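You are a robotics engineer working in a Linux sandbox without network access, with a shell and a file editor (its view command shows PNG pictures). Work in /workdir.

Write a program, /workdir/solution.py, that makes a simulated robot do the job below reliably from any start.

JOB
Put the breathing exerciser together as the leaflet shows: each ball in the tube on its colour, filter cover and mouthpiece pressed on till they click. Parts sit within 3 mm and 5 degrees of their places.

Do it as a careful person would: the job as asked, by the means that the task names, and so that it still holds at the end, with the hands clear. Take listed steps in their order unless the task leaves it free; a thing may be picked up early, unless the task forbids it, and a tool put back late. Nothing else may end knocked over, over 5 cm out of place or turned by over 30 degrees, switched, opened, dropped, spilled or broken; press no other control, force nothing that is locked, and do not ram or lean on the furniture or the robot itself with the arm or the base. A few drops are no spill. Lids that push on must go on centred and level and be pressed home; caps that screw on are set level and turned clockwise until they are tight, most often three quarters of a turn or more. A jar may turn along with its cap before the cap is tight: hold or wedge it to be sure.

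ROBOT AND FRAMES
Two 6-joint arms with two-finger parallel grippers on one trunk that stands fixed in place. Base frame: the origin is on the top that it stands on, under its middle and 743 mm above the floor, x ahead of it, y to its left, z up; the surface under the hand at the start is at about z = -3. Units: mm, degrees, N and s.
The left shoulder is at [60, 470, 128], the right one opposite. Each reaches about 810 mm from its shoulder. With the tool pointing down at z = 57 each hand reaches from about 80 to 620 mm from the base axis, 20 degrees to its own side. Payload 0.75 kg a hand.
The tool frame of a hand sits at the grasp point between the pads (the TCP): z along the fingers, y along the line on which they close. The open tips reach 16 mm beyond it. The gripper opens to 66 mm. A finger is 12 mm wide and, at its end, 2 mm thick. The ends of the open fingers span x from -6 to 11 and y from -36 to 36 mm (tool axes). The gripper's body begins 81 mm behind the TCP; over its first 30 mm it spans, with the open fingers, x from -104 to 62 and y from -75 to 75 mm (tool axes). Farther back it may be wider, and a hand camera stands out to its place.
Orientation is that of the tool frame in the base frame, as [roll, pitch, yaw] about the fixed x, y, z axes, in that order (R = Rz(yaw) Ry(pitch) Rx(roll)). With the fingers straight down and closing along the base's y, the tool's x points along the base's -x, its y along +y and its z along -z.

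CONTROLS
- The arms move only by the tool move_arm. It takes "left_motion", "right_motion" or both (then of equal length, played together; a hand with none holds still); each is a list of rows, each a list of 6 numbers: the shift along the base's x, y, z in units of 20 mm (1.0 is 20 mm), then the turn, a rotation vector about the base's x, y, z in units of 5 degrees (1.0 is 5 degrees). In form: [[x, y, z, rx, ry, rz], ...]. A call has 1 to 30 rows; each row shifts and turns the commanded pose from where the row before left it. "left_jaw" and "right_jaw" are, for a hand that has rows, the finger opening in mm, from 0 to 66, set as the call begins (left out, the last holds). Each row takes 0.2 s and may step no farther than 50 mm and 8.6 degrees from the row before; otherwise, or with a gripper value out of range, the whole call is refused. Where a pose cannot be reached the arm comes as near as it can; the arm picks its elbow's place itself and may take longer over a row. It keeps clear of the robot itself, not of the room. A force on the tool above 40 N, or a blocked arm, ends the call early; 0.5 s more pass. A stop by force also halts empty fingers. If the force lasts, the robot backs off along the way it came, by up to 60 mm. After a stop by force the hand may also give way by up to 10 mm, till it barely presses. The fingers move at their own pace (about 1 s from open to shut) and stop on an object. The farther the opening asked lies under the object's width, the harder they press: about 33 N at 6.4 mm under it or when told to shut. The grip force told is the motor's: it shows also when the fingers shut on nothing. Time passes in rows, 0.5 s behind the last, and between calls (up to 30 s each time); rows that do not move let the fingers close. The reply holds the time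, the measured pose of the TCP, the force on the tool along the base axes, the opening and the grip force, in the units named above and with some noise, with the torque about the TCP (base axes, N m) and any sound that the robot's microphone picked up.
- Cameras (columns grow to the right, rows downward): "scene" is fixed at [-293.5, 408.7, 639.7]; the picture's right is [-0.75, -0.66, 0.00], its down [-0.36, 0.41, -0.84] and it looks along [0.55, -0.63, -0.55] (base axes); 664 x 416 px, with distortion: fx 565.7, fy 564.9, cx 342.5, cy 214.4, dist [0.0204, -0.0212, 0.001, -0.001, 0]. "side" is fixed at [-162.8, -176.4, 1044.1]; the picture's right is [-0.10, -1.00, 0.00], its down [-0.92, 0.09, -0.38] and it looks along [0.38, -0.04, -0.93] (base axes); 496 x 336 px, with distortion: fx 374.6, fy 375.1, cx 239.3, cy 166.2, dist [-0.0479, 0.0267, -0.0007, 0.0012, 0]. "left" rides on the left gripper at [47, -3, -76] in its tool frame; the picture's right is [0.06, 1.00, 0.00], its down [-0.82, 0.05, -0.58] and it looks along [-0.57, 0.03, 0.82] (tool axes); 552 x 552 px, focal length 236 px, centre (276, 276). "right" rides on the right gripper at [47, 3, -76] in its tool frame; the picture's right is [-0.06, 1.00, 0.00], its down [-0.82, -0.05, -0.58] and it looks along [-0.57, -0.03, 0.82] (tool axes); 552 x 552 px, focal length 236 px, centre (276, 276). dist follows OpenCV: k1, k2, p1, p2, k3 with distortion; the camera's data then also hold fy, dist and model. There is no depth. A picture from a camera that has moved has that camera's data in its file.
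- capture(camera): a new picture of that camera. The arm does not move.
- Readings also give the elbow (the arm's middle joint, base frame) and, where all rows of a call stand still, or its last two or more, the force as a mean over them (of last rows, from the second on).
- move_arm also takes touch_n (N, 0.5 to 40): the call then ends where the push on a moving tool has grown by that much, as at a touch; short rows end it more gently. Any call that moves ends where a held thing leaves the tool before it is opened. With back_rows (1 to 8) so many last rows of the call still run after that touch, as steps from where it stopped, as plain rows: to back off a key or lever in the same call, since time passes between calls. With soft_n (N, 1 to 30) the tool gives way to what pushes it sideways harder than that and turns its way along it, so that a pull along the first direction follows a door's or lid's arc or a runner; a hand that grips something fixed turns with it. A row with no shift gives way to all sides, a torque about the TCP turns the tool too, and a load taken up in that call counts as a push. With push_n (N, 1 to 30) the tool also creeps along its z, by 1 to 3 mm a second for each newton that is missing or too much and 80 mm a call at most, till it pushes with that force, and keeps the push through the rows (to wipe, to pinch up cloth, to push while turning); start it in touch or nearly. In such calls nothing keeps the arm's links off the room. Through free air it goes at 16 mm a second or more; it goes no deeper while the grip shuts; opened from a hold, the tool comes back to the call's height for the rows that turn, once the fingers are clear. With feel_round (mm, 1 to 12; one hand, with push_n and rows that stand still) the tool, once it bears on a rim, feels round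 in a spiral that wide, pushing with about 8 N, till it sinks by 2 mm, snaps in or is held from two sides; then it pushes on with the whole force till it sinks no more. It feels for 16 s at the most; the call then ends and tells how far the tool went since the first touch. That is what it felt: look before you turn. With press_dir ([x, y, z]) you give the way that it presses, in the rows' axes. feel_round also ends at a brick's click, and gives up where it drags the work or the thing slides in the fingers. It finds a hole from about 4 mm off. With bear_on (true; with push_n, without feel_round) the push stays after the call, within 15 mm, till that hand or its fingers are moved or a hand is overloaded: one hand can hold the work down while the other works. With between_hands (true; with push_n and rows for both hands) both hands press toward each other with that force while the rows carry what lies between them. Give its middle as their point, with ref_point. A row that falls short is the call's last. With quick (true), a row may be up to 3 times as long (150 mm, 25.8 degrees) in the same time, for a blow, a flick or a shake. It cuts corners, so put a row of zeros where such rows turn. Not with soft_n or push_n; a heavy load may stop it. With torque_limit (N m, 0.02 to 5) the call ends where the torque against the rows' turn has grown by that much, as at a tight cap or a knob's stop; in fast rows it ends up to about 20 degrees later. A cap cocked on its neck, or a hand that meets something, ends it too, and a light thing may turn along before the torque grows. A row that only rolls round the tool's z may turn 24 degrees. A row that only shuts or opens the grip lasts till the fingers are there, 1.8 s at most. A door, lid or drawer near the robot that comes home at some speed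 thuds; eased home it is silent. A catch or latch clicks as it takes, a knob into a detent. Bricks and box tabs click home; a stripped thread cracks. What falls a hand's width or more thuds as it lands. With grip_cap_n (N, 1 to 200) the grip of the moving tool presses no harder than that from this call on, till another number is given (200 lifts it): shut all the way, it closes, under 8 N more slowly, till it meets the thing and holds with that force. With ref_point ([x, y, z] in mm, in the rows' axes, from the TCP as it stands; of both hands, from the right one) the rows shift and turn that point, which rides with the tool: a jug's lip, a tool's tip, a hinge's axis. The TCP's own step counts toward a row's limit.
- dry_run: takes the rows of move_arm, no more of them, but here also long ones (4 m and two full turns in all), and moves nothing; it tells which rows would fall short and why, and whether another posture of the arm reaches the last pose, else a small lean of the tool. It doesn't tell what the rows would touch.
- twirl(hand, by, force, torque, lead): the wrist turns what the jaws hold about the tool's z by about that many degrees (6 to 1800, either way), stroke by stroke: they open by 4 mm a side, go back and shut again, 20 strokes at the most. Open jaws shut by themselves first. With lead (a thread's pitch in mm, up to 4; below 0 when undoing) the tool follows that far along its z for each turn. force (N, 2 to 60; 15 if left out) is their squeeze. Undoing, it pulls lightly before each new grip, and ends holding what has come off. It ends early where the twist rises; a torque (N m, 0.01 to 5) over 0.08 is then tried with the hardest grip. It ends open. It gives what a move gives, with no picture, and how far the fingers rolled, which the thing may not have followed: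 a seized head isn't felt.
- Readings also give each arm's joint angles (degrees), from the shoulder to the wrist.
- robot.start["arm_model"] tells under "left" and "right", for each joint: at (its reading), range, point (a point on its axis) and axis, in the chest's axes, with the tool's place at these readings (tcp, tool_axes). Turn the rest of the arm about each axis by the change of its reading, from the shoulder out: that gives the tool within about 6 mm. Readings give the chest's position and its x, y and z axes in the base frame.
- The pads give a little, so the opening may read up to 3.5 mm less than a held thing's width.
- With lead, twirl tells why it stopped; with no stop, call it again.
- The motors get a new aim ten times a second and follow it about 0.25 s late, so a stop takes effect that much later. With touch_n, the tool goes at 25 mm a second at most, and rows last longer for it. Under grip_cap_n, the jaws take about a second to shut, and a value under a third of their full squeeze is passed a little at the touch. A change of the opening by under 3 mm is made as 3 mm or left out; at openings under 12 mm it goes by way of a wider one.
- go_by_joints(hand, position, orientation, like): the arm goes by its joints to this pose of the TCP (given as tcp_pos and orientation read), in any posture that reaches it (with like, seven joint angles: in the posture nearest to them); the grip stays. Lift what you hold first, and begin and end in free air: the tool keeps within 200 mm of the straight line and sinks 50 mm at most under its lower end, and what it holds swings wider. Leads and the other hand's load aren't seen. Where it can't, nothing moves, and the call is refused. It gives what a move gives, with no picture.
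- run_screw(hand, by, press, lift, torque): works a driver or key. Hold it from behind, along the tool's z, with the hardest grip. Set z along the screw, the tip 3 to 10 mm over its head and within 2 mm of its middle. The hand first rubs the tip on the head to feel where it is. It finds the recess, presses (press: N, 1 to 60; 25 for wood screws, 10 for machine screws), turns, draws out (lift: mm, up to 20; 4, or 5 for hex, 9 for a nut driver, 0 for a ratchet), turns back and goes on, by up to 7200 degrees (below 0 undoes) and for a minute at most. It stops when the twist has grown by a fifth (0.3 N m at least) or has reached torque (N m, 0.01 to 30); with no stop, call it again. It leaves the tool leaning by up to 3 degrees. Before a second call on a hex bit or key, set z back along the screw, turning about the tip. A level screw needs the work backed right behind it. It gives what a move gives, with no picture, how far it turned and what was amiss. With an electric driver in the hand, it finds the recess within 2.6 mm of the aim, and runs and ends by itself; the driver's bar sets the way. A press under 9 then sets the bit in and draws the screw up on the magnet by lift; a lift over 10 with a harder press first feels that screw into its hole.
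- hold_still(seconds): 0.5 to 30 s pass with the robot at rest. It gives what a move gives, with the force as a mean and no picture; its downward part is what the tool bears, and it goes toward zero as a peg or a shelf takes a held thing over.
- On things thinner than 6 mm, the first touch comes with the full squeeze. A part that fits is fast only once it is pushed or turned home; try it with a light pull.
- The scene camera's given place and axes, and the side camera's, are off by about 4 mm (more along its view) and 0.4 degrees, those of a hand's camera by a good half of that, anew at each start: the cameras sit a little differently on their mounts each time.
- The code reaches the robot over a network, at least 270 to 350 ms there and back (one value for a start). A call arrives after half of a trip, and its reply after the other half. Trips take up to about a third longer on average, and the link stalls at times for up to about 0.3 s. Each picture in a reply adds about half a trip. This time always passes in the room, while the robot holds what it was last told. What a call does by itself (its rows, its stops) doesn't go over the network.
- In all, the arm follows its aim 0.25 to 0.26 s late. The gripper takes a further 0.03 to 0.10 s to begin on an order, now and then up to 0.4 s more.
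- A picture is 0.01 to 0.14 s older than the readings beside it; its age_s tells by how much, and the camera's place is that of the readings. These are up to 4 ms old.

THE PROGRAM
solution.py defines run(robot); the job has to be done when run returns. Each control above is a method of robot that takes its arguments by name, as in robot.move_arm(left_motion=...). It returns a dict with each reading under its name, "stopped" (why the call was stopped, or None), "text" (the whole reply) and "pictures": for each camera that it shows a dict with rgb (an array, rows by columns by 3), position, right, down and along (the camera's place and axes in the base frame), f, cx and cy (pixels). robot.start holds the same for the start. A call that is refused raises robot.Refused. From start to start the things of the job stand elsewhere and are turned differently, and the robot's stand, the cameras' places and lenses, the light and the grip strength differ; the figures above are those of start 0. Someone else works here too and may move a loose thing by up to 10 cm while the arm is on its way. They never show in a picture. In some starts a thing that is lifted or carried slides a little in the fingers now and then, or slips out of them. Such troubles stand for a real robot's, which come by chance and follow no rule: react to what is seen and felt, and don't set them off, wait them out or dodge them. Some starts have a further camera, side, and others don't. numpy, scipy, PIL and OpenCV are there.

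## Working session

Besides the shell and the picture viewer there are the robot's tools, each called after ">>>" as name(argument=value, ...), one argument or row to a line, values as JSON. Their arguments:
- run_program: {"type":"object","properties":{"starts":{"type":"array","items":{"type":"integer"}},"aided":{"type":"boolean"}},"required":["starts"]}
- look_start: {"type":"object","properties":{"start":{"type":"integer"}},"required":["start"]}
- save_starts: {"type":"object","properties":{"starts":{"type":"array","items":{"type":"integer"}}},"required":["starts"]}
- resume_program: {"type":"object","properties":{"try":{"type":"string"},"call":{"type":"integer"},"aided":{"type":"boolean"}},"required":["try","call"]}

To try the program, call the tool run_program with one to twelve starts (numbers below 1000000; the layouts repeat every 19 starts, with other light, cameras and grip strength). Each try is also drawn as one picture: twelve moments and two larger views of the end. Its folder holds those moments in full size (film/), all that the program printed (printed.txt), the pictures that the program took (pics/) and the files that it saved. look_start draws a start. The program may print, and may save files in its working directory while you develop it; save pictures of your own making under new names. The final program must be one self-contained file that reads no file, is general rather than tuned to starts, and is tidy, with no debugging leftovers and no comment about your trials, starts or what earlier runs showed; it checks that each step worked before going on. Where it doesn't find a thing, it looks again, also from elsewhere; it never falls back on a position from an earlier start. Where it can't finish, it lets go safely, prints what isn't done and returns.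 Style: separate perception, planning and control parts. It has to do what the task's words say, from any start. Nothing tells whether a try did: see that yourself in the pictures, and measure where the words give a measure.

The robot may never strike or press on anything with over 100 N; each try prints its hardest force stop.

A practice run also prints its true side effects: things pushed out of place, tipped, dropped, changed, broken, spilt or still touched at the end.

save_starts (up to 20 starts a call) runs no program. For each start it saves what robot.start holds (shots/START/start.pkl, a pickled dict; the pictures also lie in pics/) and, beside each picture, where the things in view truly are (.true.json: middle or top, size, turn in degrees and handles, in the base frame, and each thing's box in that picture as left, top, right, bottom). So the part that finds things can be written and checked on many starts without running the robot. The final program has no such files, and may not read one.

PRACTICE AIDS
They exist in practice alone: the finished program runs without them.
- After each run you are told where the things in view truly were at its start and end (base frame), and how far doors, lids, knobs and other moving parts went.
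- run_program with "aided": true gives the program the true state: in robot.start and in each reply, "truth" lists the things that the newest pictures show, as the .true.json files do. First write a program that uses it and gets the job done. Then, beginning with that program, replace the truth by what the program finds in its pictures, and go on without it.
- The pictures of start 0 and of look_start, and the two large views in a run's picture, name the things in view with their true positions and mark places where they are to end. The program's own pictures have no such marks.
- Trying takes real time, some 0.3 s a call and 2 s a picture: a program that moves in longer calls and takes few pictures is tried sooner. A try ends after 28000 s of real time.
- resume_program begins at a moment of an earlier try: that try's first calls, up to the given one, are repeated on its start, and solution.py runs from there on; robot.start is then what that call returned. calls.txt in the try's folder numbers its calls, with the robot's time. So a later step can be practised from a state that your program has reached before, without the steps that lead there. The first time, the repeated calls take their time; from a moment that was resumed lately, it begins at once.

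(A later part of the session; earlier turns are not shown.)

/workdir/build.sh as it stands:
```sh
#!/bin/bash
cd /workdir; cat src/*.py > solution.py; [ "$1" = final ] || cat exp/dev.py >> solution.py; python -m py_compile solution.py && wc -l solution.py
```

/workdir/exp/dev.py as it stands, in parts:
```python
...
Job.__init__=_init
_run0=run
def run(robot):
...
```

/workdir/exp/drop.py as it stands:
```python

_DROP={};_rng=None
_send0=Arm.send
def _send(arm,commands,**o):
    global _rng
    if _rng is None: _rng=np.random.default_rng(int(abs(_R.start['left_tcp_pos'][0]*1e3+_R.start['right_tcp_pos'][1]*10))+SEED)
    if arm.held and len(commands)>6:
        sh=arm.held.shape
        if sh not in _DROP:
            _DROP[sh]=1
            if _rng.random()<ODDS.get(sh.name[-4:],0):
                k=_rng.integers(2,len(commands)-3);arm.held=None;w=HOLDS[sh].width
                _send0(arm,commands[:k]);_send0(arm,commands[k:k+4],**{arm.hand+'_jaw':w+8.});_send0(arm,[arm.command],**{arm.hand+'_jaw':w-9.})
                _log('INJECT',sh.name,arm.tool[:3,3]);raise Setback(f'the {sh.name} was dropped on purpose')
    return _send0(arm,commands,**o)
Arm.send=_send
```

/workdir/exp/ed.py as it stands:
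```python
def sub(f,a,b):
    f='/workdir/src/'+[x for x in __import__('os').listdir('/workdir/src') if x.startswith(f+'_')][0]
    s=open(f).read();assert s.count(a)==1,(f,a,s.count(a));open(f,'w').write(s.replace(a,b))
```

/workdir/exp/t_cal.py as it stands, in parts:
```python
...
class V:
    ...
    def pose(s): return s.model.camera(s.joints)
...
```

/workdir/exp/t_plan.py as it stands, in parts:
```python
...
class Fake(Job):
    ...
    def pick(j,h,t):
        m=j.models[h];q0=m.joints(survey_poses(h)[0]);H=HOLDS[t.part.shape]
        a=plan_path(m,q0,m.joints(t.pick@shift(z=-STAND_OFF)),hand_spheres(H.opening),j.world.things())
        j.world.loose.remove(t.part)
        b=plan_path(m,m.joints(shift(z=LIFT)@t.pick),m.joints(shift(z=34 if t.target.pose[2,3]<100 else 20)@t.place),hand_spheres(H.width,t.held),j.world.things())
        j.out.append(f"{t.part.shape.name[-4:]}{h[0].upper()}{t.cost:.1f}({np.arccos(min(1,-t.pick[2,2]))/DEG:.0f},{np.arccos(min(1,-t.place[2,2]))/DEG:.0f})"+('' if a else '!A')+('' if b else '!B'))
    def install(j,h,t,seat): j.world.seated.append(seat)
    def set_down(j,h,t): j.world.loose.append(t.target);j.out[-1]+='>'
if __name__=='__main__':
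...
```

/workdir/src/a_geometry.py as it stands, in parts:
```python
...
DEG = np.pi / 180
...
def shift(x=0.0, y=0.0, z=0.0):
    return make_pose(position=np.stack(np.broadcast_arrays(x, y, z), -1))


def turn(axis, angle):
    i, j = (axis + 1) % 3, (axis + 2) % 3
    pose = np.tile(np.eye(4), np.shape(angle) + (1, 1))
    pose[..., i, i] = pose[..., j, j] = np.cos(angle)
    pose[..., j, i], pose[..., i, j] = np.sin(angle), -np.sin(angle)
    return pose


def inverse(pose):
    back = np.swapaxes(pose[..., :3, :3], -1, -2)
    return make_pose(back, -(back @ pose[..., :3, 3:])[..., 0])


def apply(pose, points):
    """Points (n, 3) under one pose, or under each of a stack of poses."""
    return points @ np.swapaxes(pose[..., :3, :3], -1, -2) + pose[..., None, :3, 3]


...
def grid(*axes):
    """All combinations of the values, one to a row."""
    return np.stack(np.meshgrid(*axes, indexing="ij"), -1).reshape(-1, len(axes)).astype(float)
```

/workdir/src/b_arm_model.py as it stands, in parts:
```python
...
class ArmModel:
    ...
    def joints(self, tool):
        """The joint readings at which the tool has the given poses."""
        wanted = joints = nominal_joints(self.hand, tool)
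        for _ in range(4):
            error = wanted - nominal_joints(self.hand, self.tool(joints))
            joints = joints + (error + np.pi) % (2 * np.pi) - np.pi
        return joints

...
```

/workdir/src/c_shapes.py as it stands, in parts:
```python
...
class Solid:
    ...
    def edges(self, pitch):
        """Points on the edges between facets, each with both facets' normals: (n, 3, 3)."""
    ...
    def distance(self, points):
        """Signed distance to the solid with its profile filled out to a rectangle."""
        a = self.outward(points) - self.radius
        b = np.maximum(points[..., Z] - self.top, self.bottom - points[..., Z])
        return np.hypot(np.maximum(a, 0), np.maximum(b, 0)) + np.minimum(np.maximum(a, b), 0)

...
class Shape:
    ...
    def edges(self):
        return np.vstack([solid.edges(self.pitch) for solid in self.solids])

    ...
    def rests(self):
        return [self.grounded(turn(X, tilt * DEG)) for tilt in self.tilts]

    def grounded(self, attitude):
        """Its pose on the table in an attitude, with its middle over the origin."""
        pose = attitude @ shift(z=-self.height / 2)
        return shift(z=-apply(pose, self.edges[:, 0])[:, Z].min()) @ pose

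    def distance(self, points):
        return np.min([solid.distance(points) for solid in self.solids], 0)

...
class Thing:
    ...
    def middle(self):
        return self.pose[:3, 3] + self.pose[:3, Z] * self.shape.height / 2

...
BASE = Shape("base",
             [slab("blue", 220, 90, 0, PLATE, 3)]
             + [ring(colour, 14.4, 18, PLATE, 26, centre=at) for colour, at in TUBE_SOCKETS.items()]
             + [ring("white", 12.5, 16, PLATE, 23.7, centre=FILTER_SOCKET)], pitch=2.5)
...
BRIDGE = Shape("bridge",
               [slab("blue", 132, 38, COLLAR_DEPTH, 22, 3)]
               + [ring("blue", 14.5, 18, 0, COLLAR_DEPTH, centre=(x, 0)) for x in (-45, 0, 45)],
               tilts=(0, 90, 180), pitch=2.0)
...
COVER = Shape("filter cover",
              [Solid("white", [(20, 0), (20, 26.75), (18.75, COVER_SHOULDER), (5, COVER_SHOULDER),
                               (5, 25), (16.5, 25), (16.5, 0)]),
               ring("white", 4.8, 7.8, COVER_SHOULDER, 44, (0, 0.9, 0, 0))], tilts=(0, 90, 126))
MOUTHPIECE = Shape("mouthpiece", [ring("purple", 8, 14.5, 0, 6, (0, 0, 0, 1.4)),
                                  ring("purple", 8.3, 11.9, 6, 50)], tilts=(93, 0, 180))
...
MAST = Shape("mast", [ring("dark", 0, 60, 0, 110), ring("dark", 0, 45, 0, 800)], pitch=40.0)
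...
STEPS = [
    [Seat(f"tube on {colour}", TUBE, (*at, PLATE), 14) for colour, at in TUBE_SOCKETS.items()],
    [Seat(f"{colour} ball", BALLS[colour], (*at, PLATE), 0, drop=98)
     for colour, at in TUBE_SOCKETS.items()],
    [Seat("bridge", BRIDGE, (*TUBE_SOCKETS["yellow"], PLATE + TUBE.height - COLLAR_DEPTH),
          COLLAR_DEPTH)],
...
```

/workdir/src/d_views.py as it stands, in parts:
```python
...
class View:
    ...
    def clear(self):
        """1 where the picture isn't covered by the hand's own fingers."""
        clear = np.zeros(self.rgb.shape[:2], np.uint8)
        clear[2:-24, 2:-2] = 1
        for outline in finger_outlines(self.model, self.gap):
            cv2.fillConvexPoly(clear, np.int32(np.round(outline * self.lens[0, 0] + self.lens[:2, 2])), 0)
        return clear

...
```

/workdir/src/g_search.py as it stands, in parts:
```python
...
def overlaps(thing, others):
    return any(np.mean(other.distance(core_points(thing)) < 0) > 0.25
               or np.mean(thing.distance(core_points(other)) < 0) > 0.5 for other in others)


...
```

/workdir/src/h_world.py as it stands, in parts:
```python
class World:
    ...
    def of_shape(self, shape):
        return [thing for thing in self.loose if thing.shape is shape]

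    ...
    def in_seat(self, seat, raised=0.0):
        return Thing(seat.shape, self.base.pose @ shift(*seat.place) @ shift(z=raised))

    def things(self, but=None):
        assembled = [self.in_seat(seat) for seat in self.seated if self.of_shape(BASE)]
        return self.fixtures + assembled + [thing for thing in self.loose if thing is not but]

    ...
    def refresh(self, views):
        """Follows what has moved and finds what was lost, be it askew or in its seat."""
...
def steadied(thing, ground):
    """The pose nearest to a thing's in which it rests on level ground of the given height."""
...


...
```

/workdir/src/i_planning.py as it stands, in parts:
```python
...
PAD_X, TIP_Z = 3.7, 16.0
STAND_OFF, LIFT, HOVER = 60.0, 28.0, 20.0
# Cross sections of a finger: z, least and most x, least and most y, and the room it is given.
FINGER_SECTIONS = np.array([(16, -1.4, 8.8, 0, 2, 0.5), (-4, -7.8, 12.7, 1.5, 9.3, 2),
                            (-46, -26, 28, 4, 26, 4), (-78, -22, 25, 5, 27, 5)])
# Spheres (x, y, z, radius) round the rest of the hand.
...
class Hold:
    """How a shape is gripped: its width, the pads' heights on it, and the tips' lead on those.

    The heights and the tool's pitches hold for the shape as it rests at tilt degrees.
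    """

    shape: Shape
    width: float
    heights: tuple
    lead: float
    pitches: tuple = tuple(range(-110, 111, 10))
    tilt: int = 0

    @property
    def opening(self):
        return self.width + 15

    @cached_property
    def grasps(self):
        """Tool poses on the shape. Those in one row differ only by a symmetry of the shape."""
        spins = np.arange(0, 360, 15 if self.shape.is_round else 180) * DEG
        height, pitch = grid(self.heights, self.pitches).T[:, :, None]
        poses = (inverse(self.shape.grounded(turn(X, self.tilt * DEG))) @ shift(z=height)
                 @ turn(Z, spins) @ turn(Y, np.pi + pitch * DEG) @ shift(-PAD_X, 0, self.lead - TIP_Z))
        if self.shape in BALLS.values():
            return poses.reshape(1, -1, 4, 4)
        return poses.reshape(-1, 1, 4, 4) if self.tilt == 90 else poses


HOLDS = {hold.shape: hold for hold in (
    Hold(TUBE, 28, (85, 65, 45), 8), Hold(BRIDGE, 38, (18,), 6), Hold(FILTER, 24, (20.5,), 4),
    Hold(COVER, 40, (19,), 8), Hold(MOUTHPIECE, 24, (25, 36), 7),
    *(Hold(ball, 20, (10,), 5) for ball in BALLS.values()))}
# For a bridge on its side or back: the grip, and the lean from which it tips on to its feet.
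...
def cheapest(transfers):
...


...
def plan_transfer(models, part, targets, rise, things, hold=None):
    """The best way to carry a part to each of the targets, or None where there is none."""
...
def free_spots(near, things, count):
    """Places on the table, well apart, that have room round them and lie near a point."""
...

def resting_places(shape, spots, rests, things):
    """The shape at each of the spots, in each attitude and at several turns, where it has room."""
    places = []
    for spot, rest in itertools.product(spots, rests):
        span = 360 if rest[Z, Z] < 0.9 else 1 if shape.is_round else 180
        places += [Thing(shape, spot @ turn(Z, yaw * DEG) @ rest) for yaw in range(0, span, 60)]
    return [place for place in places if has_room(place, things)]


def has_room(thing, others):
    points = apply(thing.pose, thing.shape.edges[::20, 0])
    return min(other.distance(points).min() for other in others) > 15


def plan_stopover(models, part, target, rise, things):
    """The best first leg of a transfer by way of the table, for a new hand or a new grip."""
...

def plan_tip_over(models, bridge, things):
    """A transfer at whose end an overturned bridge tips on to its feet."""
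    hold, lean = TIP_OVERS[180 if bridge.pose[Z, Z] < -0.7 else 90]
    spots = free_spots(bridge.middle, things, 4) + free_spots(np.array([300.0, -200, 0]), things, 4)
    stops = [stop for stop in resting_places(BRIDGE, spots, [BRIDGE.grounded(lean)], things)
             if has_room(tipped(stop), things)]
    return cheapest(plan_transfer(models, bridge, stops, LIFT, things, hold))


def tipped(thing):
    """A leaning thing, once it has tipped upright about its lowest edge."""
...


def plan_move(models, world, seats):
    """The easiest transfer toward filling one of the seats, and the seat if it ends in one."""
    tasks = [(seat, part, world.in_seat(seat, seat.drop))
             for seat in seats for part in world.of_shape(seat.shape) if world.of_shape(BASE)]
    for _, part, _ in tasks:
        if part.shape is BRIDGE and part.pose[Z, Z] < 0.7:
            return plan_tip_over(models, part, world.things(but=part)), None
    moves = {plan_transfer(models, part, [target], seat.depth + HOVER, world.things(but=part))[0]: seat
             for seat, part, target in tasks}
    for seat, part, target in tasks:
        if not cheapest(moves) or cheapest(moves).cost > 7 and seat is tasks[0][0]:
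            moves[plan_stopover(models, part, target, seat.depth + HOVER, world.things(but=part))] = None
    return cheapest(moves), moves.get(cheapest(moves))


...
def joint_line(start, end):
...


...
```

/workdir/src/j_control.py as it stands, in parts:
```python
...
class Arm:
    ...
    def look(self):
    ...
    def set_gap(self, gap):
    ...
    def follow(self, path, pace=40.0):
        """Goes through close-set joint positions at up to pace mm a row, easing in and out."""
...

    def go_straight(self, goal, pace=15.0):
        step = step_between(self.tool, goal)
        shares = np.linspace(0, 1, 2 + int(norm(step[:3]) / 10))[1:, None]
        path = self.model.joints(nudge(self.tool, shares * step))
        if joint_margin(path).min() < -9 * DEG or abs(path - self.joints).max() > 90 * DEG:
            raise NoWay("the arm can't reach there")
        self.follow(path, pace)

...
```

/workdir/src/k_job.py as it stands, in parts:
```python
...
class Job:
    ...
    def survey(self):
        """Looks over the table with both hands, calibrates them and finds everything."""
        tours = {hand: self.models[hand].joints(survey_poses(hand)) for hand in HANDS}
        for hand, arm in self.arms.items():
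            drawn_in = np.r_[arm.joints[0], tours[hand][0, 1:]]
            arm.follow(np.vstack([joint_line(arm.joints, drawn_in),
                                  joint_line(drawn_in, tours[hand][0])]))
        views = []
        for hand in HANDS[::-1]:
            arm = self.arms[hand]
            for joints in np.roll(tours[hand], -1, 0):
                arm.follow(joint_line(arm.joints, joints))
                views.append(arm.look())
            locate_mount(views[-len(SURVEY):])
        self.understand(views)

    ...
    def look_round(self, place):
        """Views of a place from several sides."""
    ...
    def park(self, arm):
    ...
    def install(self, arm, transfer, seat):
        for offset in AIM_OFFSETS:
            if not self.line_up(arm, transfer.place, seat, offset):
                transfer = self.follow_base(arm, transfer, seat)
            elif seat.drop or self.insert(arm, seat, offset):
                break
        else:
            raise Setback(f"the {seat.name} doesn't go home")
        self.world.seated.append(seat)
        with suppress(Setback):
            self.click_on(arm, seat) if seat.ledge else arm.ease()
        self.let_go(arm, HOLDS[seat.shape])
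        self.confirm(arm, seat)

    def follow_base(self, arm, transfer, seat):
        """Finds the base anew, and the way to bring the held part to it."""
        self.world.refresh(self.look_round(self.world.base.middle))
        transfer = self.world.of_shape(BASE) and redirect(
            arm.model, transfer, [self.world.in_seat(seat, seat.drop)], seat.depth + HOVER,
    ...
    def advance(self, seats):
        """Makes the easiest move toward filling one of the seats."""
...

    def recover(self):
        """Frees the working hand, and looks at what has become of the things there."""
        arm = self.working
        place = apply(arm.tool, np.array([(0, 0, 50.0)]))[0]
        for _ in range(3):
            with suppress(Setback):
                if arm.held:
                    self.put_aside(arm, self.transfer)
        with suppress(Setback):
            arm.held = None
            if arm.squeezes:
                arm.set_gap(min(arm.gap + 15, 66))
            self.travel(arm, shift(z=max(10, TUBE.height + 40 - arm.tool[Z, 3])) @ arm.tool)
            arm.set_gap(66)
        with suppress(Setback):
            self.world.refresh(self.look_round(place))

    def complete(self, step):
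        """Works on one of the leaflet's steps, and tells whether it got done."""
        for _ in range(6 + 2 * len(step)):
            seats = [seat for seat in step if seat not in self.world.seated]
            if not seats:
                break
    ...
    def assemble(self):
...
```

```bash
cd /workdir && cat > /tmp/e1.py <<'E'
exec(open('exp/ed.py').read())
sub('i','''    The heights and the tool's pitches hold for the shape as it rests at tilt degrees.
    """
''','''    The heights, the offsets along its length and the tool's pitches hold for the shape as it
    rests at tilt degrees. The fingers open by play more than its width.
    """
''')
sub('i','''    tilt: int = 0

    @property
    def opening(self):
        return self.width + 15
''','''    tilt: int = 0
    offsets: tuple = (0,)
    play: float = 15.0

    @property
    def opening(self):
        return self.width + self.play

    @cached_property
    def snug(self):
        """Its like for tight spots: shallower, opened less, and on a bar also off the middle."""
        return replace(self, lead=3, play=7, offsets=(0,) if self.shape.is_round else (0, -40, 40))
''')
sub('i','''        height, pitch = grid(self.heights, self.pitches).T[:, :, None]
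        poses = (inverse(self.shape.grounded(turn(X, self.tilt * DEG))) @ shift(z=height)
                 @ turn(Z, spins) @ turn(Y, np.pi + pitch * DEG) @ shift(-PAD_X, 0, self.lead - TIP_Z))
''','''        offset, height, pitch = grid(self.offsets, self.heights, self.pitches).T[:, :, None]
        poses = (inverse(self.shape.grounded(turn(X, self.tilt * DEG))) @ turn(Z, spins)
                 @ shift(offset, 0, height) @ turn(Y, np.pi + pitch * DEG)
                 @ shift(-PAD_X, 0, self.lead - TIP_Z))
''')
sub('i','''def has_room(thing, others):
    points = apply(thing.pose, thing.shape.edges[::20, 0])
    return min(other.distance(points).min() for other in others) > 15
''','''def has_room(thing, others, room=15):
    points = apply(thing.pose, thing.shape.edges[::20, 0])
    return all(other.distance(points).min() > room for other in others)
''')
sub('i','''def plan_move(models, world, seats):
    """The easiest transfer toward filling one of the seats, and the seat if it ends in one."""
    tasks = [(seat, part, world.in_seat(seat, seat.drop))
             for seat in seats for part in world.of_shape(seat.shape) if world.of_shape(BASE)]
    for _, part, _ in tasks:
        if part.shape is BRIDGE and part.pose[Z, Z] < 0.7:
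            return plan_tip_over(models, part, world.things(but=part)), None
    moves = {plan_transfer(models, part, [target], seat.depth + HOVER, world.things(but=part))[0]: seat
             for seat, part, target in tasks}
    for seat, part, target in tasks:
        if not cheapest(moves) or cheapest(moves).cost > 7 and seat is tasks[0][0]:
            moves[plan_stopover(models, part, target, seat.depth + HOVER, world.things(but=part))] = None
    return cheapest(moves), moves.get(cheapest(moves))
''','''def plan_clearing(models, world, wanted):
    """The easiest transfer to a free spot that makes room round one of the wanted things."""
    options = []
    for part in (thing for thing in world.loose if thing.shape in HOLDS):
        others, hold = world.things(but=part), HOLDS[part.shape]
        neighbours, holds = (others, [hold.snug]) if part in wanted else (wanted, [hold, hold.snug])
        if not has_room(part, neighbours, 30):
            stops = resting_places(part.shape, free_spots(part.middle, others, 4), [part.rest], others)
            for hold in holds:
                options += plan_transfer(models, part, stops, LIFT, others, hold)
    return cheapest(options)


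def plan_move(models, world, seats):
    """The easiest transfer toward filling one of the seats, and the seat if it ends in one."""
    def task(seat, part):
        return world.in_seat(seat, seat.drop), seat.depth + HOVER, world.things(but=part)

    pairs = [(seat, part) for seat in seats for part in world.of_shape(seat.shape)]
    if not pairs or not world.of_shape(BASE):
        return None, None
    moves = {}
    for seat, part in pairs:
        target, rise, others = task(seat, part)
        if is_overturned(part):
            moves[plan_tip_over(models, part, others)] = None
        else:
            moves[plan_transfer(models, part, [target], rise, others)[0]] = seat
    for seat, part in pairs:
        best = cheapest(moves)
        if (not best or best.cost > AWKWARD and seat is pairs[0][0]) and not is_overturned(part):
            moves[plan_stopover(models, part, *task(seat, part))] = None
    best = cheapest(moves) or plan_clearing(
        models, world, [part for _, part in pairs] + [world.in_seat(seat) for seat in seats])
    return best, moves.get(best)
''')
sub('i','''def plan_tip_over(models, bridge, things):''','''def is_overturned(part):
    return part.shape is BRIDGE and part.pose[Z, Z] < 0.7


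def plan_tip_over(models, bridge, things):''')
sub('i','''STAND_OFF, LIFT, HOVER = 60.0, 28.0, 20.0
''','''STAND_OFF, LIFT, HOVER = 60.0, 28.0, 20.0
# The cost of a transfer from which a stopover on the table is considered.
AWKWARD = 7.0
''')
sub('k','''            drawn_in = np.r_[arm.joints[0], tours[hand][0, 1:]]
            arm.follow(np.vstack([joint_line(arm.joints, drawn_in),
                                  joint_line(drawn_in, tours[hand][0])]))
''','''            drawn_in = np.r_[arm.joints[0], tours[hand][0, 1:]]
            arm.swing_through(drawn_in, tours[hand][0])
''')
sub('k','''                arm.follow(joint_line(arm.joints, joints))
                views.append(arm.look())
''','''                with suppress(Setback):
                    arm.swing_through(joints)
                views.append(arm.look())
''')
sub('j','''    def go_straight(self, goal, pace=15.0):''','''    def swing_through(self, *postures):
        self.follow(np.vstack([joint_line(*pair)
                               for pair in itertools.pairwise([self.joints, *postures])]))

    def go_straight(self, goal, pace=15.0):''')
sub('k','''    def recover(self):
        """Frees the working hand, and looks at what has become of the things there."""
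        arm = self.working
        place = apply(arm.tool, np.array([(0, 0, 50.0)]))[0]
        for _ in range(3):
''','''    def free_hand(self):
        """Sets down what the working hand holds, and lifts it clear."""
        arm = self.working
        for _ in range(3):
''')
sub('k','''            arm.set_gap(66)
        with suppress(Setback):
            self.world.refresh(self.look_round(place))
''','''            arm.set_gap(66)

    def recover(self):
        """Frees the working hand, and looks at what has become of the things there."""
        place = (self.working.tool @ shift(z=50))[:3, 3]
        self.free_hand()
        with suppress(Setback):
            self.world.refresh(self.look_round(place))
''')
sub('k','''                break
        with suppress(Setback):
            self.park(self.working)


def run(robot):
    job = Job(robot)
    job.assemble()
''','''                break

    def withdraw(self):
        if self.working.held or self.working.squeezes:
            self.free_hand()
        with suppress(Setback):
            self.park(self.working)


def run(robot):
    job = Job(robot)
    try:
        job.assemble()
    except Exception as trouble:
        print(f"Giving up: {trouble!r}.")
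    job.withdraw()
''')
E
python /tmp/e1.py && ./build.sh && cat > exp/t_crowd.py <<'E'
src=open('/workdir/exp/t_plan.py').read().split("if __name__")[0];exec(src)
# put a part in touch with a random other thing, and see whether the plan copes
rng=np.random.default_rng(int(sys.argv[1]));N=int(sys.argv[2])
for n in range(N):
    s=int(rng.integers(19));j=Fake(s);w=j.world;k=rng.integers(6);step=STEPS[k]
    for st in STEPS[:k]:
        for seat in st: w.loose.remove(w.of_shape(seat.shape)[0]);w.seated.append(seat)
    for seat in step[1:]: w.loose.remove(w.of_shape(seat.shape)[0]);w.seated.append(seat)
    part=w.of_shape(step[0].shape)[0];others=w.things(but=part);cands=[x for x in w.loose if x is not part]+w.fixtures[:1];nb=cands[rng.integers(len(cands))]
    rest=part.shape.rests[rng.integers(len(part.shape.rests))];a=rng.uniform(-1.2,1.2) if nb.shape is MAST else rng.uniform(0,7);d=np.array([np.cos(a),np.sin(a)]);yaw=rng.uniform(0,7)
    if rng.random()<.5 and not nb.shape.is_round: yaw=np.arctan2(nb.pose[1,0],nb.pose[0,0])+rng.integers(4)*np.pi/2
    for r in np.arange(10,400,1.):
        part.pose=shift(*(nb.middle[:2]+r*d))@turn(Z,yaw)@rest
        if has_room(part,others,0) and not overlaps(part,others): break
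    t0=time.time();tag=f'{s} {part.shape.name} t{np.arccos(rest[2,2])/DEG:.0f} by {nb.shape.name} {part.middle[:2].round()}'
    try:
        for _ in range(5):
            if step[0] not in w.seated: j.advance(step[:1])
    except Setback as e: j.out.append(f'[{e}]')
    if step[0] not in w.seated or len(j.out)>1 or '!' in ''.join(j.out): print('OK ' if step[0] in w.seated else 'BAD',tag,f'{time.time()-t0:.0f}s',*j.out,flush=True)
E
(python exp/t_crowd.py 1 40 > tmp/c1.txt 2>&1 & python exp/t_crowd.py 2 40 > tmp/c2.txt 2>&1; wait); cat tmp/c1.txt tmp/c2.txt
```

```text
2220 solution.py
BAD 14 mouthpiece t180 by drying board [496.  95.] 0s [missing]
OK  14 mouthpiece t93 by drying board [343. 115.] 5s ieceL113.2(15,3)> ieceR3.3(43,50)
OK  11 filter cover t126 by drying board [370. 329.] 4s overL105.0(26,10)> overR3.2(50,40)
OK  14 filter cover t126 by mast [64. 57.] 5s overL113.8(54,10)> overR5.6(33,60)
BAD 5 mouthpiece t180 by base [260.  20.] 1s [missing]
OK  9 filter cover t126 by mouthpiece [ 431. -182.] 3s overR104.5(29,10)> overR2.5(40,50)
Traceback (most recent call last):
  File "/workdir/exp/t_crowd.py", line 18, in <module>
    if step[0] not in w.seated: j.advance(step[:1])
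                                ~~~~~~~~~^^^^^^^^^^
  File "/workdir/src/k_job.py", line 274, in advance
    self.recover()
    ~~~~~~~~~~~~^^
  File "/workdir/src/k_job.py", line 301, in recover
    place = (self.working.tool @ shift(z=50))[:3, 3]
             ^^^^^^^^^^^^
AttributeError: 'Fake' object has no attribute 'working'
OK  5 filter cover t126 by drying board [519. 374.] 3s overL105.1(16,20)> overR3.1(40,50)
BAD 17 bridge t90 by filter [399. -95.] 1s [missing]
BAD 6 mouthpiece t180 by base [377.  -6.] 1s [missing]
Traceback (most recent call last):
  File "/workdir/exp/t_crowd.py", line 18, in <module>
    if step[0] not in w.seated: j.advance(step[:1])
                                ~~~~~~~~~^^^^^^^^^^
  File "/workdir/src/k_job.py", line 274, in advance
    self.recover()
    ~~~~~~~~~~~~^^
  File "/workdir/src/k_job.py", line 301, in recover
    place = (self.working.tool @ shift(z=50))[:3, 3]
             ^^^^^^^^^^^^
AttributeError: 'Fake' object has no attribute 'working'
```

```bash
cd /workdir && python - <<'E'
exec(open('exp/ed.py').read())
sub('i','''    Hold(COVER, 40, (19,), 8), Hold(MOUTHPIECE, 24, (25, 36), 7),
''','''    Hold(COVER, 40, (19,), 8), Hold(MOUTHPIECE, 24, (25, 36), 7, tuple(range(-140, 141, 10))),
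''')
s=open('exp/t_plan.py').read()
s=s.replace("j.out[-1]+='>'","j.out[-1]+='>';j.last=t\n    def recover(j): j.world.loose.append(tipped(j.last.target))").replace("H=HOLDS[t.part.shape]","H=t.held.hold").replace("+('' if a else","+'~'*(H.play<9)+('' if a else")
open('exp/t_plan.py','w').write(s)
E
(python exp/t_crowd.py 1 70 > tmp/c1.txt 2>&1 & python exp/t_crowd.py 2 70 > tmp/c2.txt 2>&1; wait); cat tmp/c1.txt tmp/c2.txt | grep -E "BAD|~|!|Err"; cat tmp/c?.txt | wc -l
```

```text
OK  3 bridge t180 by mast [93. 31.] 1s idgeR5.0(40,62)> idgeR1.8(0,0)~> idgeR0.9(0,0)
BAD 5 tube t0 by drying board [667.  16.] 0s [missing]
BAD 14 bridge t180 by mast [347.   0.] 1s idgeL3.4(45,57)> [missing]
BAD 13 filter cover t126 by mast [31. 74.] 0s [missing]
BAD 3 bridge t180 by mouthpiece [  60. -217.] 7s ieceR1.7(15,3)~> [missing]
OK  17 bridge t0 by filter [ 371. -130.] 1s idgeR0.9(0,0)~> idgeR0.8(0,0)
BAD 16 bridge t180 by filter cover [192. -39.] 2s overR1.1(10,10)~> [missing]
OK  12 filter cover t126 by base [292.  66.] 5s overL2.3(31,16)~> overL105.0(26,10)> overR3.9(50,40)
BAD 6 bridge t180 by mast [37. 72.] 0s [missing]
OK  1 filter cover t126 by mouthpiece [ 288. -349.] 4s overR2.0(31,16)~> overR103.6(26,10)> overR2.6(40,50)
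OK  2 bridge t90 by filter cover [ 413. -265.] 2s overR1.2(10,10)~> idgeR1.5(0,48)> idgeR0.8(0,0)
BAD 3 bridge t180 by mouthpiece [  28. -242.] 8s ieceR1.4(15,3)~> [missing]
BAD 9 bridge t180 by drying board [331. 103.] 2s lterL1.1(0,0)~> idgeL3.6(45,57)> [missing]
BAD 9 tube t90 by base [736.  68.] 0s [missing]
BAD 15 bridge t180 by drying board [ 731. -124.] 0s [missing]
BAD 17 bridge t90 by filter [399. -95.] 1s [missing]
BAD 4 bridge t180 by filter cover [ 316. -310.] 3s overR0.8(0,0)~> idgeR3.0(45,57)> [missing]
OK  0 filter t90 by drying board [481.  19.] 2s lterL5.2(42,40)~> lterL3.5(40,50)
BAD 1 filter t0 by mast [ 65. -30.] 1s [missing]
BAD 11 filter cover t126 by mast [79.  9.] 0s [missing]
BAD 3 bridge t180 by mouthpiece [ 152. -245.] 0s idgeR5.7(40,62)> [missing]
OK  4 filter cover t126 by mouthpiece [ 257. -110.] 9s ieceR1.3(3,3)~> overR104.2(16,20)> overR2.8(40,50)
OK  5 filter t90 by mast [34. 68.] 2s lterL3.8(40,40)~> lterL4.3(30,60)
OK  4 bridge t0 by base [ 201. -176.] 1s idgeR0.9(0,0)~> idgeR1.1(10,10)
OK  7 filter cover t126 by base [294. -90.] 5s overR2.5(31,16)~> overR105.6(26,10)> overR4.2(50,40)
BAD 12 filter cover t126 by mast [ 45. -66.] 0s [missing]
BAD 2 bridge t180 by filter cover [ 432. -205.] 1s idgeR4.5(40,62)> [missing]
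65
```

```bash
cd /workdir && python - <<'E'
exec(open('exp/ed.py').read())
s=open('src/i_planning.py').read()
a=s.index('def plan_clearing');b=s.index('def plan_move')
s=s[:a]+'''def plan_clearing(models, world, wanted):
    """A transfer to a free spot that makes room round one of the wanted things, or None."""
    for snug, part in itertools.product((False, True), world.loose):
        others = world.things(but=part)
        if part.shape in HOLDS and not has_room(part, others if part in wanted else wanted, 25):
            hold = HOLDS[part.shape].snug if snug else HOLDS[part.shape]
            spots = free_spots(part.middle, others, 4)
            stops = resting_places(part.shape, spots, [part.rest], others, room=30)
            if best := cheapest(plan_transfer(models, part, stops, LIFT, others, hold)):
                return best
    return None


'''+s[b:]
open('src/i_planning.py','w').write(s)
sub('i','def resting_places(shape, spots, rests, things):','def resting_places(shape, spots, rests, things, room=15):')
sub('i','if has_room(place, things)]','if has_room(place, things, room)]')
s=open('exp/t_plan.py').read()
s=s.replace("j.world.loose.append(tipped(j.last.target))","j.world.loose.append(Thing(BRIDGE,steadied(tipped(j.last.target),0)))")
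open('exp/t_plan.py','w').write(s)
E
(python exp/t_crowd.py 2 70 > tmp/c1.txt 2>&1 & python exp/t_plan.py $(seq 0 18) > tmp/c2.txt 2>&1; wait); cat tmp/c1.txt | grep -E "BAD|!|Err"; sed -E 's/\([0-9,]*\)//g' tmp/c2.txt
```

```text
BAD 17 bridge t90 by filter [399. -95.] 1s [missing]
BAD 1 filter t0 by mast [ 65. -30.] 1s [missing]
BAD 11 filter cover t126 by mast [79.  9.] 1s [missing]
BAD 12 filter cover t126 by mast [ 45. -66.] 0s [missing]
0 30s tubeR0.5 tubeR0.6 tubeR4.8> tubeR0.5 ballR1.5 ballR1.6 ballR2.6 idgeR1.1 lterR1.7 overR1.8 ieceR3.5
1 14s tubeL0.3 tubeL0.5 tubeL0.6 ballL1.6 ballL1.8 ballR1.8 idgeR1.0 lterR1.6 overR1.8 ieceR2.9
2 15s tubeR0.3 tubeL0.6 tubeR0.9 ballR1.8 ballL2.0 ballL2.5 idgeR0.9 lterR1.7 overR1.9 ieceR6.6
3 16s tubeL0.5 tubeR0.7 tubeL1.5 ballR1.8 ballL2.2 ballL2.4 idgeR0.9 lterR1.6 overR1.8 ieceR6.6
4 14s tubeR0.3 tubeL0.5 tubeR0.7 ballL2.0 ballL2.7 ballL3.4 idgeR1.0 lterR1.8 overR1.7 ieceR3.0
5 18s tubeL0.2 tubeL0.3 tubeL0.5 ballL1.5 ballL1.6 ballL1.6 idgeR1.5 lterR1.6 overR1.6 ieceR4.4
6 27s tubeL0.6 tubeL0.9 tubeL3.4> tubeR0.7 ballL2.1 ballL2.1 ballL2.2 idgeR1.2 lterR2.8> lterL1.6 overR2.5> overL1.6 ieceR3.8> ieceL1.1
7 20s tubeR0.3 tubeL0.6 tubeL0.8 ballL1.8 ballR2.0 ballL1.9 idgeR1.2 lterR1.6 overR2.0 ieceR3.2
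8 23s tubeL0.3 tubeR0.4 tubeL4.7 ballR1.5 ballL1.7 ballL2.0 idgeR2.8 lterR3.6 overR3.4 ieceR109.8> ieceL2.8
9 23s tubeR0.4 tubeL1.0 tubeR1.3 ballR1.5 ballR1.6 ballL2.3 idgeR1.0 lterL1.9 overR1.7 ieceR110.5> ieceR2.9
10 25s tubeL0.3 tubeL0.7 tubeL4.0> tubeR0.4 ballL1.6 ballR1.7 ballL2.2 idgeR1.2 lterR1.5 overR1.7 ieceR3.0
11 18s tubeL0.3 tubeL0.4 tubeL3.5 ballR1.6 ballL1.7 ballL2.1 idgeR1.1 lterR1.7 overR1.7 ieceR2.8
12 23s tubeL0.3 tubeL0.4 tubeL0.8 ballR1.8 ballL1.8 ballL2.2 idgeR0.8 lterR1.5 overR1.8 ieceR109.6> ieceR3.0
13 16s tubeR0.5 tubeL0.6 tubeR3.2 ballL1.9 ballL2.4 ballL2.7 idgeR1.3 lterR1.6 overR1.8 ieceR3.7
14 14s tubeR0.3 tubeL0.4 tubeL0.9 ballR1.8 ballL2.0 ballL2.2 idgeR0.9 lterR2.6 overR2.9 ieceR3.1
15 13s tubeL0.3 tubeL0.4 tubeL0.9 ballR1.5 ballR1.8 ballL1.9 idgeR0.9 lterR1.5 overR2.0 ieceR4.7
16 21s tubeL0.3 tubeL0.3 tubeL3.8> tubeL0.4 ballL1.5 ballL1.7 ballL1.9 idgeR1.4 lterR1.6 overL2.2 ieceR4.6
17 20s tubeR0.2 tubeR0.2 tubeR1.2 ballR1.5 ballR1.5 ballL2.5 idgeR0.8 lterR1.5 overR1.9 ieceR3.2
18 15s tubeL0.2 tubeL0.3 tubeL0.6 ballL1.7 ballL1.8 ballL2.0 idgeR0.9 lterR1.9 overR1.7 ieceR3.0
```

```bash
cd /workdir && sed -i 's/^_run0=run/_asm0=Job.assemble\ndef _asm(j):\n    try: _asm0(j)\n    except Exception: _log(_tb.format_exc());raise\nJob.assemble=_asm\n_run0=run/' exp/dev.py && ./build.sh; cat exp/drop.py >> solution.py; echo "SEED=0;ODDS=dict(tube=.5,ball=.35,idge=.9,lter=.5,over=.6,iece=.6)" >> solution.py
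```

```text
2225 solution.py
```

>>> run_program(
  starts=[16,17,18,2,3,5,6,12],
  aided=true,
)

```text
start 16: the program ran to its end; ended at 665 s after 443 calls; force stops 0; side effects: none; picture: runs/017_start16/film.png
truly, at the start (base frame, mm): exerciser base middle [254.0, 40.0, 8.0], turned -180.0 degrees; clear tube middle [539.0, 403.0, 9.0], turned 166.0 degrees; red ball middle [491.0, 96.0, 5.0], turned 0.0 degrees; clear tube middle [298.0, 281.0, 45.0], turned -49.0 degrees; yellow ball middle [378.0, 119.0, 5.0], turned 121.0 degrees; clear tube middle [355.0, 280.0, 45.0], turned 122.0 degrees; green ball middle [342.0, 162.0, 5.0], turned 12.0 degrees; top bridge middle [270.0, -342.0, 6.0], turned 135.0 degrees; filter middle [262.0, -229.0, 7.0], turned -48.0 degrees; filter cover middle [106.0, -55.0, 17.0], turned 31.0 degrees; mouthpiece middle [347.0, -110.0, 8.0], turned -118.0 degrees; drying board middle [494.0, 251.0, 6.0], turned -104.0 degrees; exerciser leaflet middle [646.0, 60.0, 128.0], turned -103.0 degrees
truly, at the end (base frame, mm): exerciser base middle [254.0, 40.0, 8.0], turned -179.0 degrees; clear tube middle [285.0, 33.0, 57.0], turned -75.0 degrees; red ball middle [330.0, 33.0, 17.0], turned 63.0 degrees; clear tube middle [330.0, 33.0, 57.0], turned -55.0 degrees; yellow ball middle [284.0, 32.0, 17.0], turned -99.0 degrees; clear tube middle [239.0, 32.0, 57.0], turned 69.0 degrees; green ball middle [239.0, 31.0, 17.0], turned 53.0 degrees; top bridge middle [284.0, 33.0, 108.0], turned 0.0 degrees; filter middle [176.0, 31.0, 19.0], turned -88.0 degrees; filter cover middle [176.0, 31.0, 29.0], turned -42.0 degrees; mouthpiece middle [176.0, 31.0, 61.0], turned -91.0 degrees; drying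 board middle [494.0, 251.0, 6.0], turned -104.0 degrees
Looking again: the yellow ball was dropped on purpose.
Looking again: the bridge was dropped on purpose.
The exerciser is put together.

start 17: the program ran to its end; ended at 906 s after 618 calls; force stops 0; side effects: none; picture: runs/017_start17/film.png
truly, at the start (base frame, mm): exerciser base middle [212.0, -194.0, 5.0], turned -101.0 degrees; clear tube middle [331.0, -120.0, 42.0], turned -177.0 degrees; red ball middle [535.0, 154.0, 2.0], turned -112.0 degrees; clear tube middle [393.0, 76.0, 50.0], turned 161.0 degrees; yellow ball middle [454.0, -221.0, 2.0], turned -84.0 degrees; clear tube middle [174.0, -42.0, 42.0], turned -8.0 degrees; green ball middle [340.0, -61.0, 2.0], turned 11.0 degrees; top bridge middle [443.0, -445.0, 3.0], turned 50.0 degrees; filter middle [385.0, -103.0, 4.0], turned -27.0 degrees; filter cover middle [215.0, -389.0, 14.0], turned -10.0 degrees; mouthpiece middle [376.0, -319.0, 5.0], turned 113.0 degrees; drying board middle [371.0, 147.0, 3.0], turned -78.0 degrees; exerciser leaflet middle [596.0, -117.0, 124.0], turned -87.0 degrees
truly, at the end (base frame, mm): exerciser base middle [211.0, -194.0, 5.0], turned -101.0 degrees; clear tube middle [217.0, -210.0, 54.0], turned -164.0 degrees; red ball middle [234.0, -123.0, 14.0], turned -92.0 degrees; clear tube middle [225.0, -166.0, 54.0], turned -179.0 degrees; yellow ball middle [225.0, -168.0, 14.0], turned -74.0 degrees; clear tube middle [233.0, -122.0, 54.0], turned -20.0 degrees; green ball middle [218.0, -210.0, 14.0], turned 41.0 degrees; top bridge middle [225.0, -166.0, 105.0], turned -101.0 degrees; filter middle [204.0, -272.0, 16.0], turned -48.0 degrees; filter cover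 middle [204.0, -272.0, 26.0], turned -128.0 degrees; mouthpiece middle [204.0, -272.0, 58.0], turned -147.0 degrees; pot of basil middle [573.0, 423.0, 117.0], turned -75.0 degrees
Looking again: the bridge was dropped on purpose.
Looking again: the filter was dropped on purpose.
Looking again: the mouthpiece was dropped on purpose.
The exerciser is put together.

start 18: the program ran to its end; ended at 984 s after 635 calls; force stops 0; side effects: none; picture: runs/017_start18/film.png
truly, at the start (base frame, mm): exerciser base middle [187.0, -12.0, 8.0], turned -131.0 degrees; clear tube middle [232.0, 314.0, 45.0], turned 107.0 degrees; red ball middle [472.0, -3.0, 5.0], turned -58.0 degrees; clear tube middle [354.0, 418.0, 45.0], turned 158.0 degrees; yellow ball middle [376.0, 282.0, 13.0], turned -59.0 degrees; clear tube middle [604.0, 320.0, 45.0], turned -15.0 degrees; green ball middle [537.0, 285.0, 5.0], turned -46.0 degrees; top bridge middle [521.0, -309.0, 6.0], turned 37.0 degrees; filter middle [343.0, 48.0, 7.0], turned 116.0 degrees; filter cover middle [359.0, -11.0, 17.0], turned 53.0 degrees; mouthpiece middle [376.0, -220.0, 9.0], turned 167.0 degrees; drying board middle [408.0, 247.0, 6.0], turned -88.0 degrees; exerciser leaflet middle [642.0, 16.0, 128.0], turned -87.0 degrees; pot of basil middle [619.0, 556.0, 120.0], turned -75.0 degrees
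truly, at the end (base frame, mm): exerciser base middle [186.0, -15.0, 8.0], turned -131.0 degrees; clear tube middle [182.0, -31.0, 57.0], turned 61.0 degrees; red ball middle [242.0, 37.0, 17.0], turned -129.0 degrees; clear tube middle [241.0, 36.0, 57.0], turned 102.0 degrees; yellow ball middle [212.0, 2.0, 17.0], turned -131.0 degrees; clear tube middle [211.0, 2.0, 57.0], turned -140.0 degrees; green ball middle [182.0, -31.0, 17.0], turned -53.0 degrees; top bridge middle [211.0, 2.0, 108.0], turned 48.0 degrees; filter middle [140.0, -78.0, 19.0], turned -30.0 degrees; filter cover middle [140.0, -79.0, 30.0], turned 93.0 degrees; mouthpiece middle [381.0, -155.0, 9.0], turned -91.0 degrees; drying board middle [408.0, 247.0, 6.0], turned -88.0 degrees; pot of basil middle [619.0, 556.0, 120.0], turned -75.0 degrees
Looking again: the red ball was dropped on purpose.
Looking again: the yellow ball was dropped on purpose.
Looking again: the bridge was dropped on purpose.
Looking again: the filter was dropped on purpose.
Looking again: the filter cover was dropped on purpose.
Not done: filter cover, mouthpiece.

start 2: the program ran to its end; ended at 830 s after 544 calls; force stops 0; side effects: none; picture: runs/017_start2/film.png
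truly, at the start (base frame, mm): exerciser base middle [301.0, -96.0, 6.0], turned 13.0 degrees; clear tube middle [338.0, 198.0, 43.0], turned -110.0 degrees; red ball middle [360.0, 348.0, 3.0], turned 20.0 degrees; clear tube middle [237.0, 34.0, 43.0], turned -87.0 degrees; yellow ball middle [614.0, 270.0, 3.0], turned 97.0 degrees; clear tube middle [466.0, 0.0, 43.0], turned 154.0 degrees; green ball middle [360.0, 50.0, 3.0], turned -119.0 degrees; top bridge middle [311.0, -469.0, 4.0], turned -40.0 degrees; filter middle [526.0, -312.0, 5.0], turned -144.0 degrees; filter cover middle [380.0, -272.0, 15.0], turned 7.0 degrees; mouthpiece middle [593.0, -333.0, 7.0], turned 119.0 degrees; drying board middle [450.0, 179.0, 4.0], turned -87.0 degrees; exerciser leaflet middle [667.0, -64.0, 126.0], turned -86.0 degrees
truly, at the end (base frame, mm): exerciser base middle [302.0, -96.0, 6.0], turned 13.0 degrees; clear tube middle [227.0, -105.0, 55.0], turned -149.0 degrees; red ball middle [227.0, -104.0, 15.0], turned -98.0 degrees; clear tube middle [315.0, -84.0, 55.0], turned -91.0 degrees; yellow ball middle [271.0, -94.0, 15.0], turned 7.0 degrees; clear tube middle [271.0, -95.0, 55.0], turned 120.0 degrees; green ball middle [314.0, -85.0, 15.0], turned -118.0 degrees; top bridge middle [271.0, -94.0, 106.0], turned 13.0 degrees; filter middle [376.0, -70.0, 17.0], turned 119.0 degrees; filter cover middle [376.0, -70.0, 28.0], turned 42.0 degrees; mouthpiece middle [377.0, -70.0, 59.0], turned -32.0 degrees; pot of basil middle [632.0, 480.0, 118.0], turned -75.0 degrees
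Looking again: the green ball was dropped on purpose.
Looking again: the red ball was dropped on purpose.
Looking again: the yellow ball was dropped on purpose.
Looking again: the bridge was dropped on purpose.
Looking again: the filter was dropped on purpose.
Looking again: the filter cover was dropped on purpose.
The exerciser is put together.

start 3: the program ran to its end; ended at 1046 s after 645 calls; force stops 0; side effects: none; picture: runs/017_start3/film.png
truly, at the start (base frame, mm): exerciser base middle [227.0, -155.0, 11.0], turned -37.0 degrees; clear tube middle [305.0, 342.0, 48.0], turned -98.0 degrees; red ball middle [433.0, -36.0, 8.0], turned -69.0 degrees; clear tube middle [364.0, 42.0, 48.0], turned -97.0 degrees; yellow ball middle [289.0, 221.0, 8.0], turned -5.0 degrees; clear tube middle [176.0, 138.0, 48.0], turned -87.0 degrees; green ball middle [382.0, 236.0, 16.0], turned 68.0 degrees; top bridge middle [446.0, -418.0, 9.0], turned 93.0 degrees; filter middle [366.0, -342.0, 10.0], turned -45.0 degrees; filter cover middle [297.0, -357.0, 20.0], turned -88.0 degrees; mouthpiece middle [99.0, -302.0, 12.0], turned -31.0 degrees; drying board middle [384.0, 177.0, 9.0], turned -92.0 degrees; exerciser leaflet middle [570.0, -73.0, 131.0], turned -91.0 degrees
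truly, at the end (base frame, mm): exerciser base middle [227.0, -154.0, 11.0], turned -37.0 degrees; clear tube middle [244.0, -156.0, 60.0], turned -166.0 degrees; red ball middle [172.0, -103.0, 20.0], turned 9.0 degrees; clear tube middle [208.0, -129.0, 60.0], turned 92.0 degrees; yellow ball middle [208.0, -129.0, 20.0], turned -70.0 degrees; clear tube middle [171.0, -103.0, 60.0], turned -96.0 degrees; green ball middle [244.0, -156.0, 20.0], turned 58.0 degrees; top bridge middle [208.0, -129.0, 111.0], turned -36.0 degrees; filter middle [294.0, -193.0, 22.0], turned 96.0 degrees; filter cover middle [295.0, -194.0, 33.0], turned -126.0 degrees; mouthpiece middle [295.0, -194.0, 64.0], turned -66.0 degrees; pot of basil middle [581.0, 466.0, 123.0], turned -79.0 degrees; drying board middle [384.0, 177.0, 9.0], turned -92.0 degrees
Looking again: the tube was dropped on purpose.
Looking again: the red ball was dropped on purpose.
Looking again: the bridge isn't where it was.
Looking again: the bridge was dropped on purpose.
Looking again: the filter was dropped on purpose.
Looking again: the filter cover was dropped on purpose.
Looking again: the mouthpiece was dropped on purpose.
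The exerciser is put together.

start 5: the program ran to its end; ended at 974 s after 603 calls; force stops 0; side effects: none; picture: runs/017_start5/film.png
truly, at the start (base frame, mm): exerciser base middle [240.0, 79.0, 7.0], turned -140.0 degrees; clear tube middle [314.0, 293.0, 44.0], turned 29.0 degrees; red ball middle [257.0, 314.0, 4.0], turned 53.0 degrees; clear tube middle [496.0, 403.0, 52.0], turned 123.0 degrees; yellow ball middle [407.0, 89.0, 4.0], turned 105.0 degrees; clear tube middle [485.0, 321.0, 52.0], turned -151.0 degrees; green ball middle [459.0, 176.0, 4.0], turned -55.0 degrees; top bridge middle [299.0, -255.0, 5.0], turned -116.0 degrees; filter middle [427.0, 2.0, 6.0], turned 48.0 degrees; filter cover middle [373.0, -127.0, 16.0], turned 174.0 degrees; mouthpiece middle [176.0, -259.0, 7.0], turned -89.0 degrees; drying board middle [432.0, 339.0, 5.0], turned -98.0 degrees; exerciser leaflet middle [588.0, 44.0, 126.0], turned -95.0 degrees
truly, at the end (base frame, mm): exerciser base middle [242.0, 78.0, 7.0], turned -140.0 degrees; clear tube middle [305.0, 120.0, 56.0], turned 2.0 degrees; red ball middle [305.0, 120.0, 16.0], turned -29.0 degrees; clear tube middle [235.0, 62.0, 56.0], turned 74.0 degrees; yellow ball middle [270.0, 90.0, 16.0], turned -16.0 degrees; clear tube middle [270.0, 91.0, 56.0], turned 70.0 degrees; green ball middle [235.0, 62.0, 16.0], turned -107.0 degrees; top bridge middle [271.0, 91.0, 107.0], turned -140.0 degrees; filter middle [187.0, 22.0, 18.0], turned -151.0 degrees; filter cover middle [187.0, 22.0, 28.0], turned -7.0 degrees; mouthpiece middle [187.0, 22.0, 59.0], turned 37.0 degrees; drying board middle [432.0, 339.0, 5.0], turned -98.0 degrees
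Looking again: the tube was dropped on purpose.
Looking again: the yellow ball was dropped on purpose.
Looking again: the bridge was dropped on purpose.
Looking again: the filter was dropped on purpose.
Looking again: the filter cover was dropped on purpose.
Looking again: the mouthpiece was dropped on purpose.
Not done: mouthpiece.

start 6: the program ran to its end; ended at 1109 s after 739 calls; force stops 0; side effects: none; picture: runs/017_start6/film.png
truly, at the start (base frame, mm): exerciser base middle [446.0, 5.0, 9.0], turned 64.0 degrees; clear tube middle [263.0, 181.0, 46.0], turned -86.0 degrees; red ball middle [282.0, 355.0, 6.0], turned -49.0 degrees; clear tube middle [472.0, 401.0, 10.0], turned -9.0 degrees; yellow ball middle [292.0, 91.0, 6.0], turned 135.0 degrees; clear tube middle [629.0, 272.0, 46.0], turned 72.0 degrees; green ball middle [414.0, 166.0, 14.0], turned 116.0 degrees; top bridge middle [485.0, -329.0, 7.0], turned 100.0 degrees; filter middle [192.0, -403.0, 8.0], turned 84.0 degrees; filter cover middle [381.0, -297.0, 18.0], turned 159.0 degrees; mouthpiece middle [290.0, -177.0, 9.0], turned -59.0 degrees; drying board middle [474.0, 235.0, 7.0], turned -98.0 degrees; exerciser leaflet middle [634.0, -42.0, 129.0], turned -98.0 degrees
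truly, at the end (base frame, mm): exerciser base middle [446.0, 4.0, 9.0], turned 65.0 degrees; clear tube middle [407.0, -60.0, 58.0], turned 167.0 degrees; red ball middle [406.0, -60.0, 18.0], turned -102.0 degrees; clear tube middle [426.0, -19.0, 58.0], turned 50.0 degrees; yellow ball middle [427.0, -19.0, 18.0], turned 110.0 degrees; clear tube middle [446.0, 22.0, 58.0], turned 38.0 degrees; green ball middle [446.0, 21.0, 18.0], turned 64.0 degrees; top bridge middle [427.0, -19.0, 109.0], turned -116.0 degrees; filter middle [473.0, 78.0, 20.0], turned 104.0 degrees; filter cover middle [473.0, 78.0, 31.0], turned -149.0 degrees; mouthpiece middle [473.0, 78.0, 62.0], turned -180.0 degrees; drying board middle [474.0, 229.0, 7.0], turned -98.0 degrees
Looking again: the tube was dropped on purpose.
Looking again: the tube on yellow doesn't go home.
Looking again: the bridge was dropped on purpose.
Looking again: the mouthpiece was dropped on purpose.
The exerciser is put together.

start 12: the program ran to its end; ended at 981 s after 640 calls; force stops 0; side effects: none; picture: runs/017_start12/film.png
truly, at the start (base frame, mm): exerciser base middle [222.0, -45.0, 13.0], turned -148.0 degrees; clear tube middle [298.0, 422.0, 50.0], turned 59.0 degrees; red ball middle [234.0, 284.0, 10.0], turned 105.0 degrees; clear tube middle [225.0, 84.0, 50.0], turned -59.0 degrees; yellow ball middle [465.0, 212.0, 10.0], turned 83.0 degrees; clear tube middle [261.0, 168.0, 50.0], turned 77.0 degrees; green ball middle [439.0, -12.0, 10.0], turned 140.0 degrees; top bridge middle [351.0, -148.0, 11.0], turned -152.0 degrees; filter middle [448.0, -103.0, 12.0], turned -28.0 degrees; filter cover middle [296.0, -355.0, 22.0], turned 22.0 degrees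; mouthpiece middle [441.0, -383.0, 13.0], turned -161.0 degrees; drying board middle [355.0, 250.0, 11.0], turned -76.0 degrees; exerciser leaflet middle [595.0, -48.0, 132.0], turned -76.0 degrees
truly, at the end (base frame, mm): exerciser base middle [223.0, -45.0, 13.0], turned -149.0 degrees; clear tube middle [214.0, -59.0, 62.0], turned 12.0 degrees; red ball middle [291.0, -12.0, 22.0], turned -1.0 degrees; clear tube middle [253.0, -36.0, 62.0], turned 79.0 degrees; yellow ball middle [254.0, -36.0, 22.0], turned -45.0 degrees; clear tube middle [292.0, -13.0, 62.0], turned 68.0 degrees; green ball middle [213.0, -60.0, 22.0], turned 16.0 degrees; top bridge middle [253.0, -36.0, 113.0], turned -149.0 degrees; filter middle [161.0, -91.0, 24.0], turned -122.0 degrees; filter cover middle [160.0, -92.0, 34.0], turned -8.0 degrees; mouthpiece middle [161.0, -91.0, 66.0], turned 170.0 degrees; pot of basil middle [477.0, 581.0, 125.0], turned -64.0 degrees; drying board middle [355.0, 250.0, 11.0], turned -76.0 degrees
Looking again: the tube was dropped on purpose.
Looking again: the green ball was dropped on purpose.
Looking again: the yellow ball was dropped on purpose.
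Looking again: the bridge was dropped on purpose.
Looking again: the filter was dropped on purpose.
Looking again: the filter cover was dropped on purpose.
The exerciser is put together.
```

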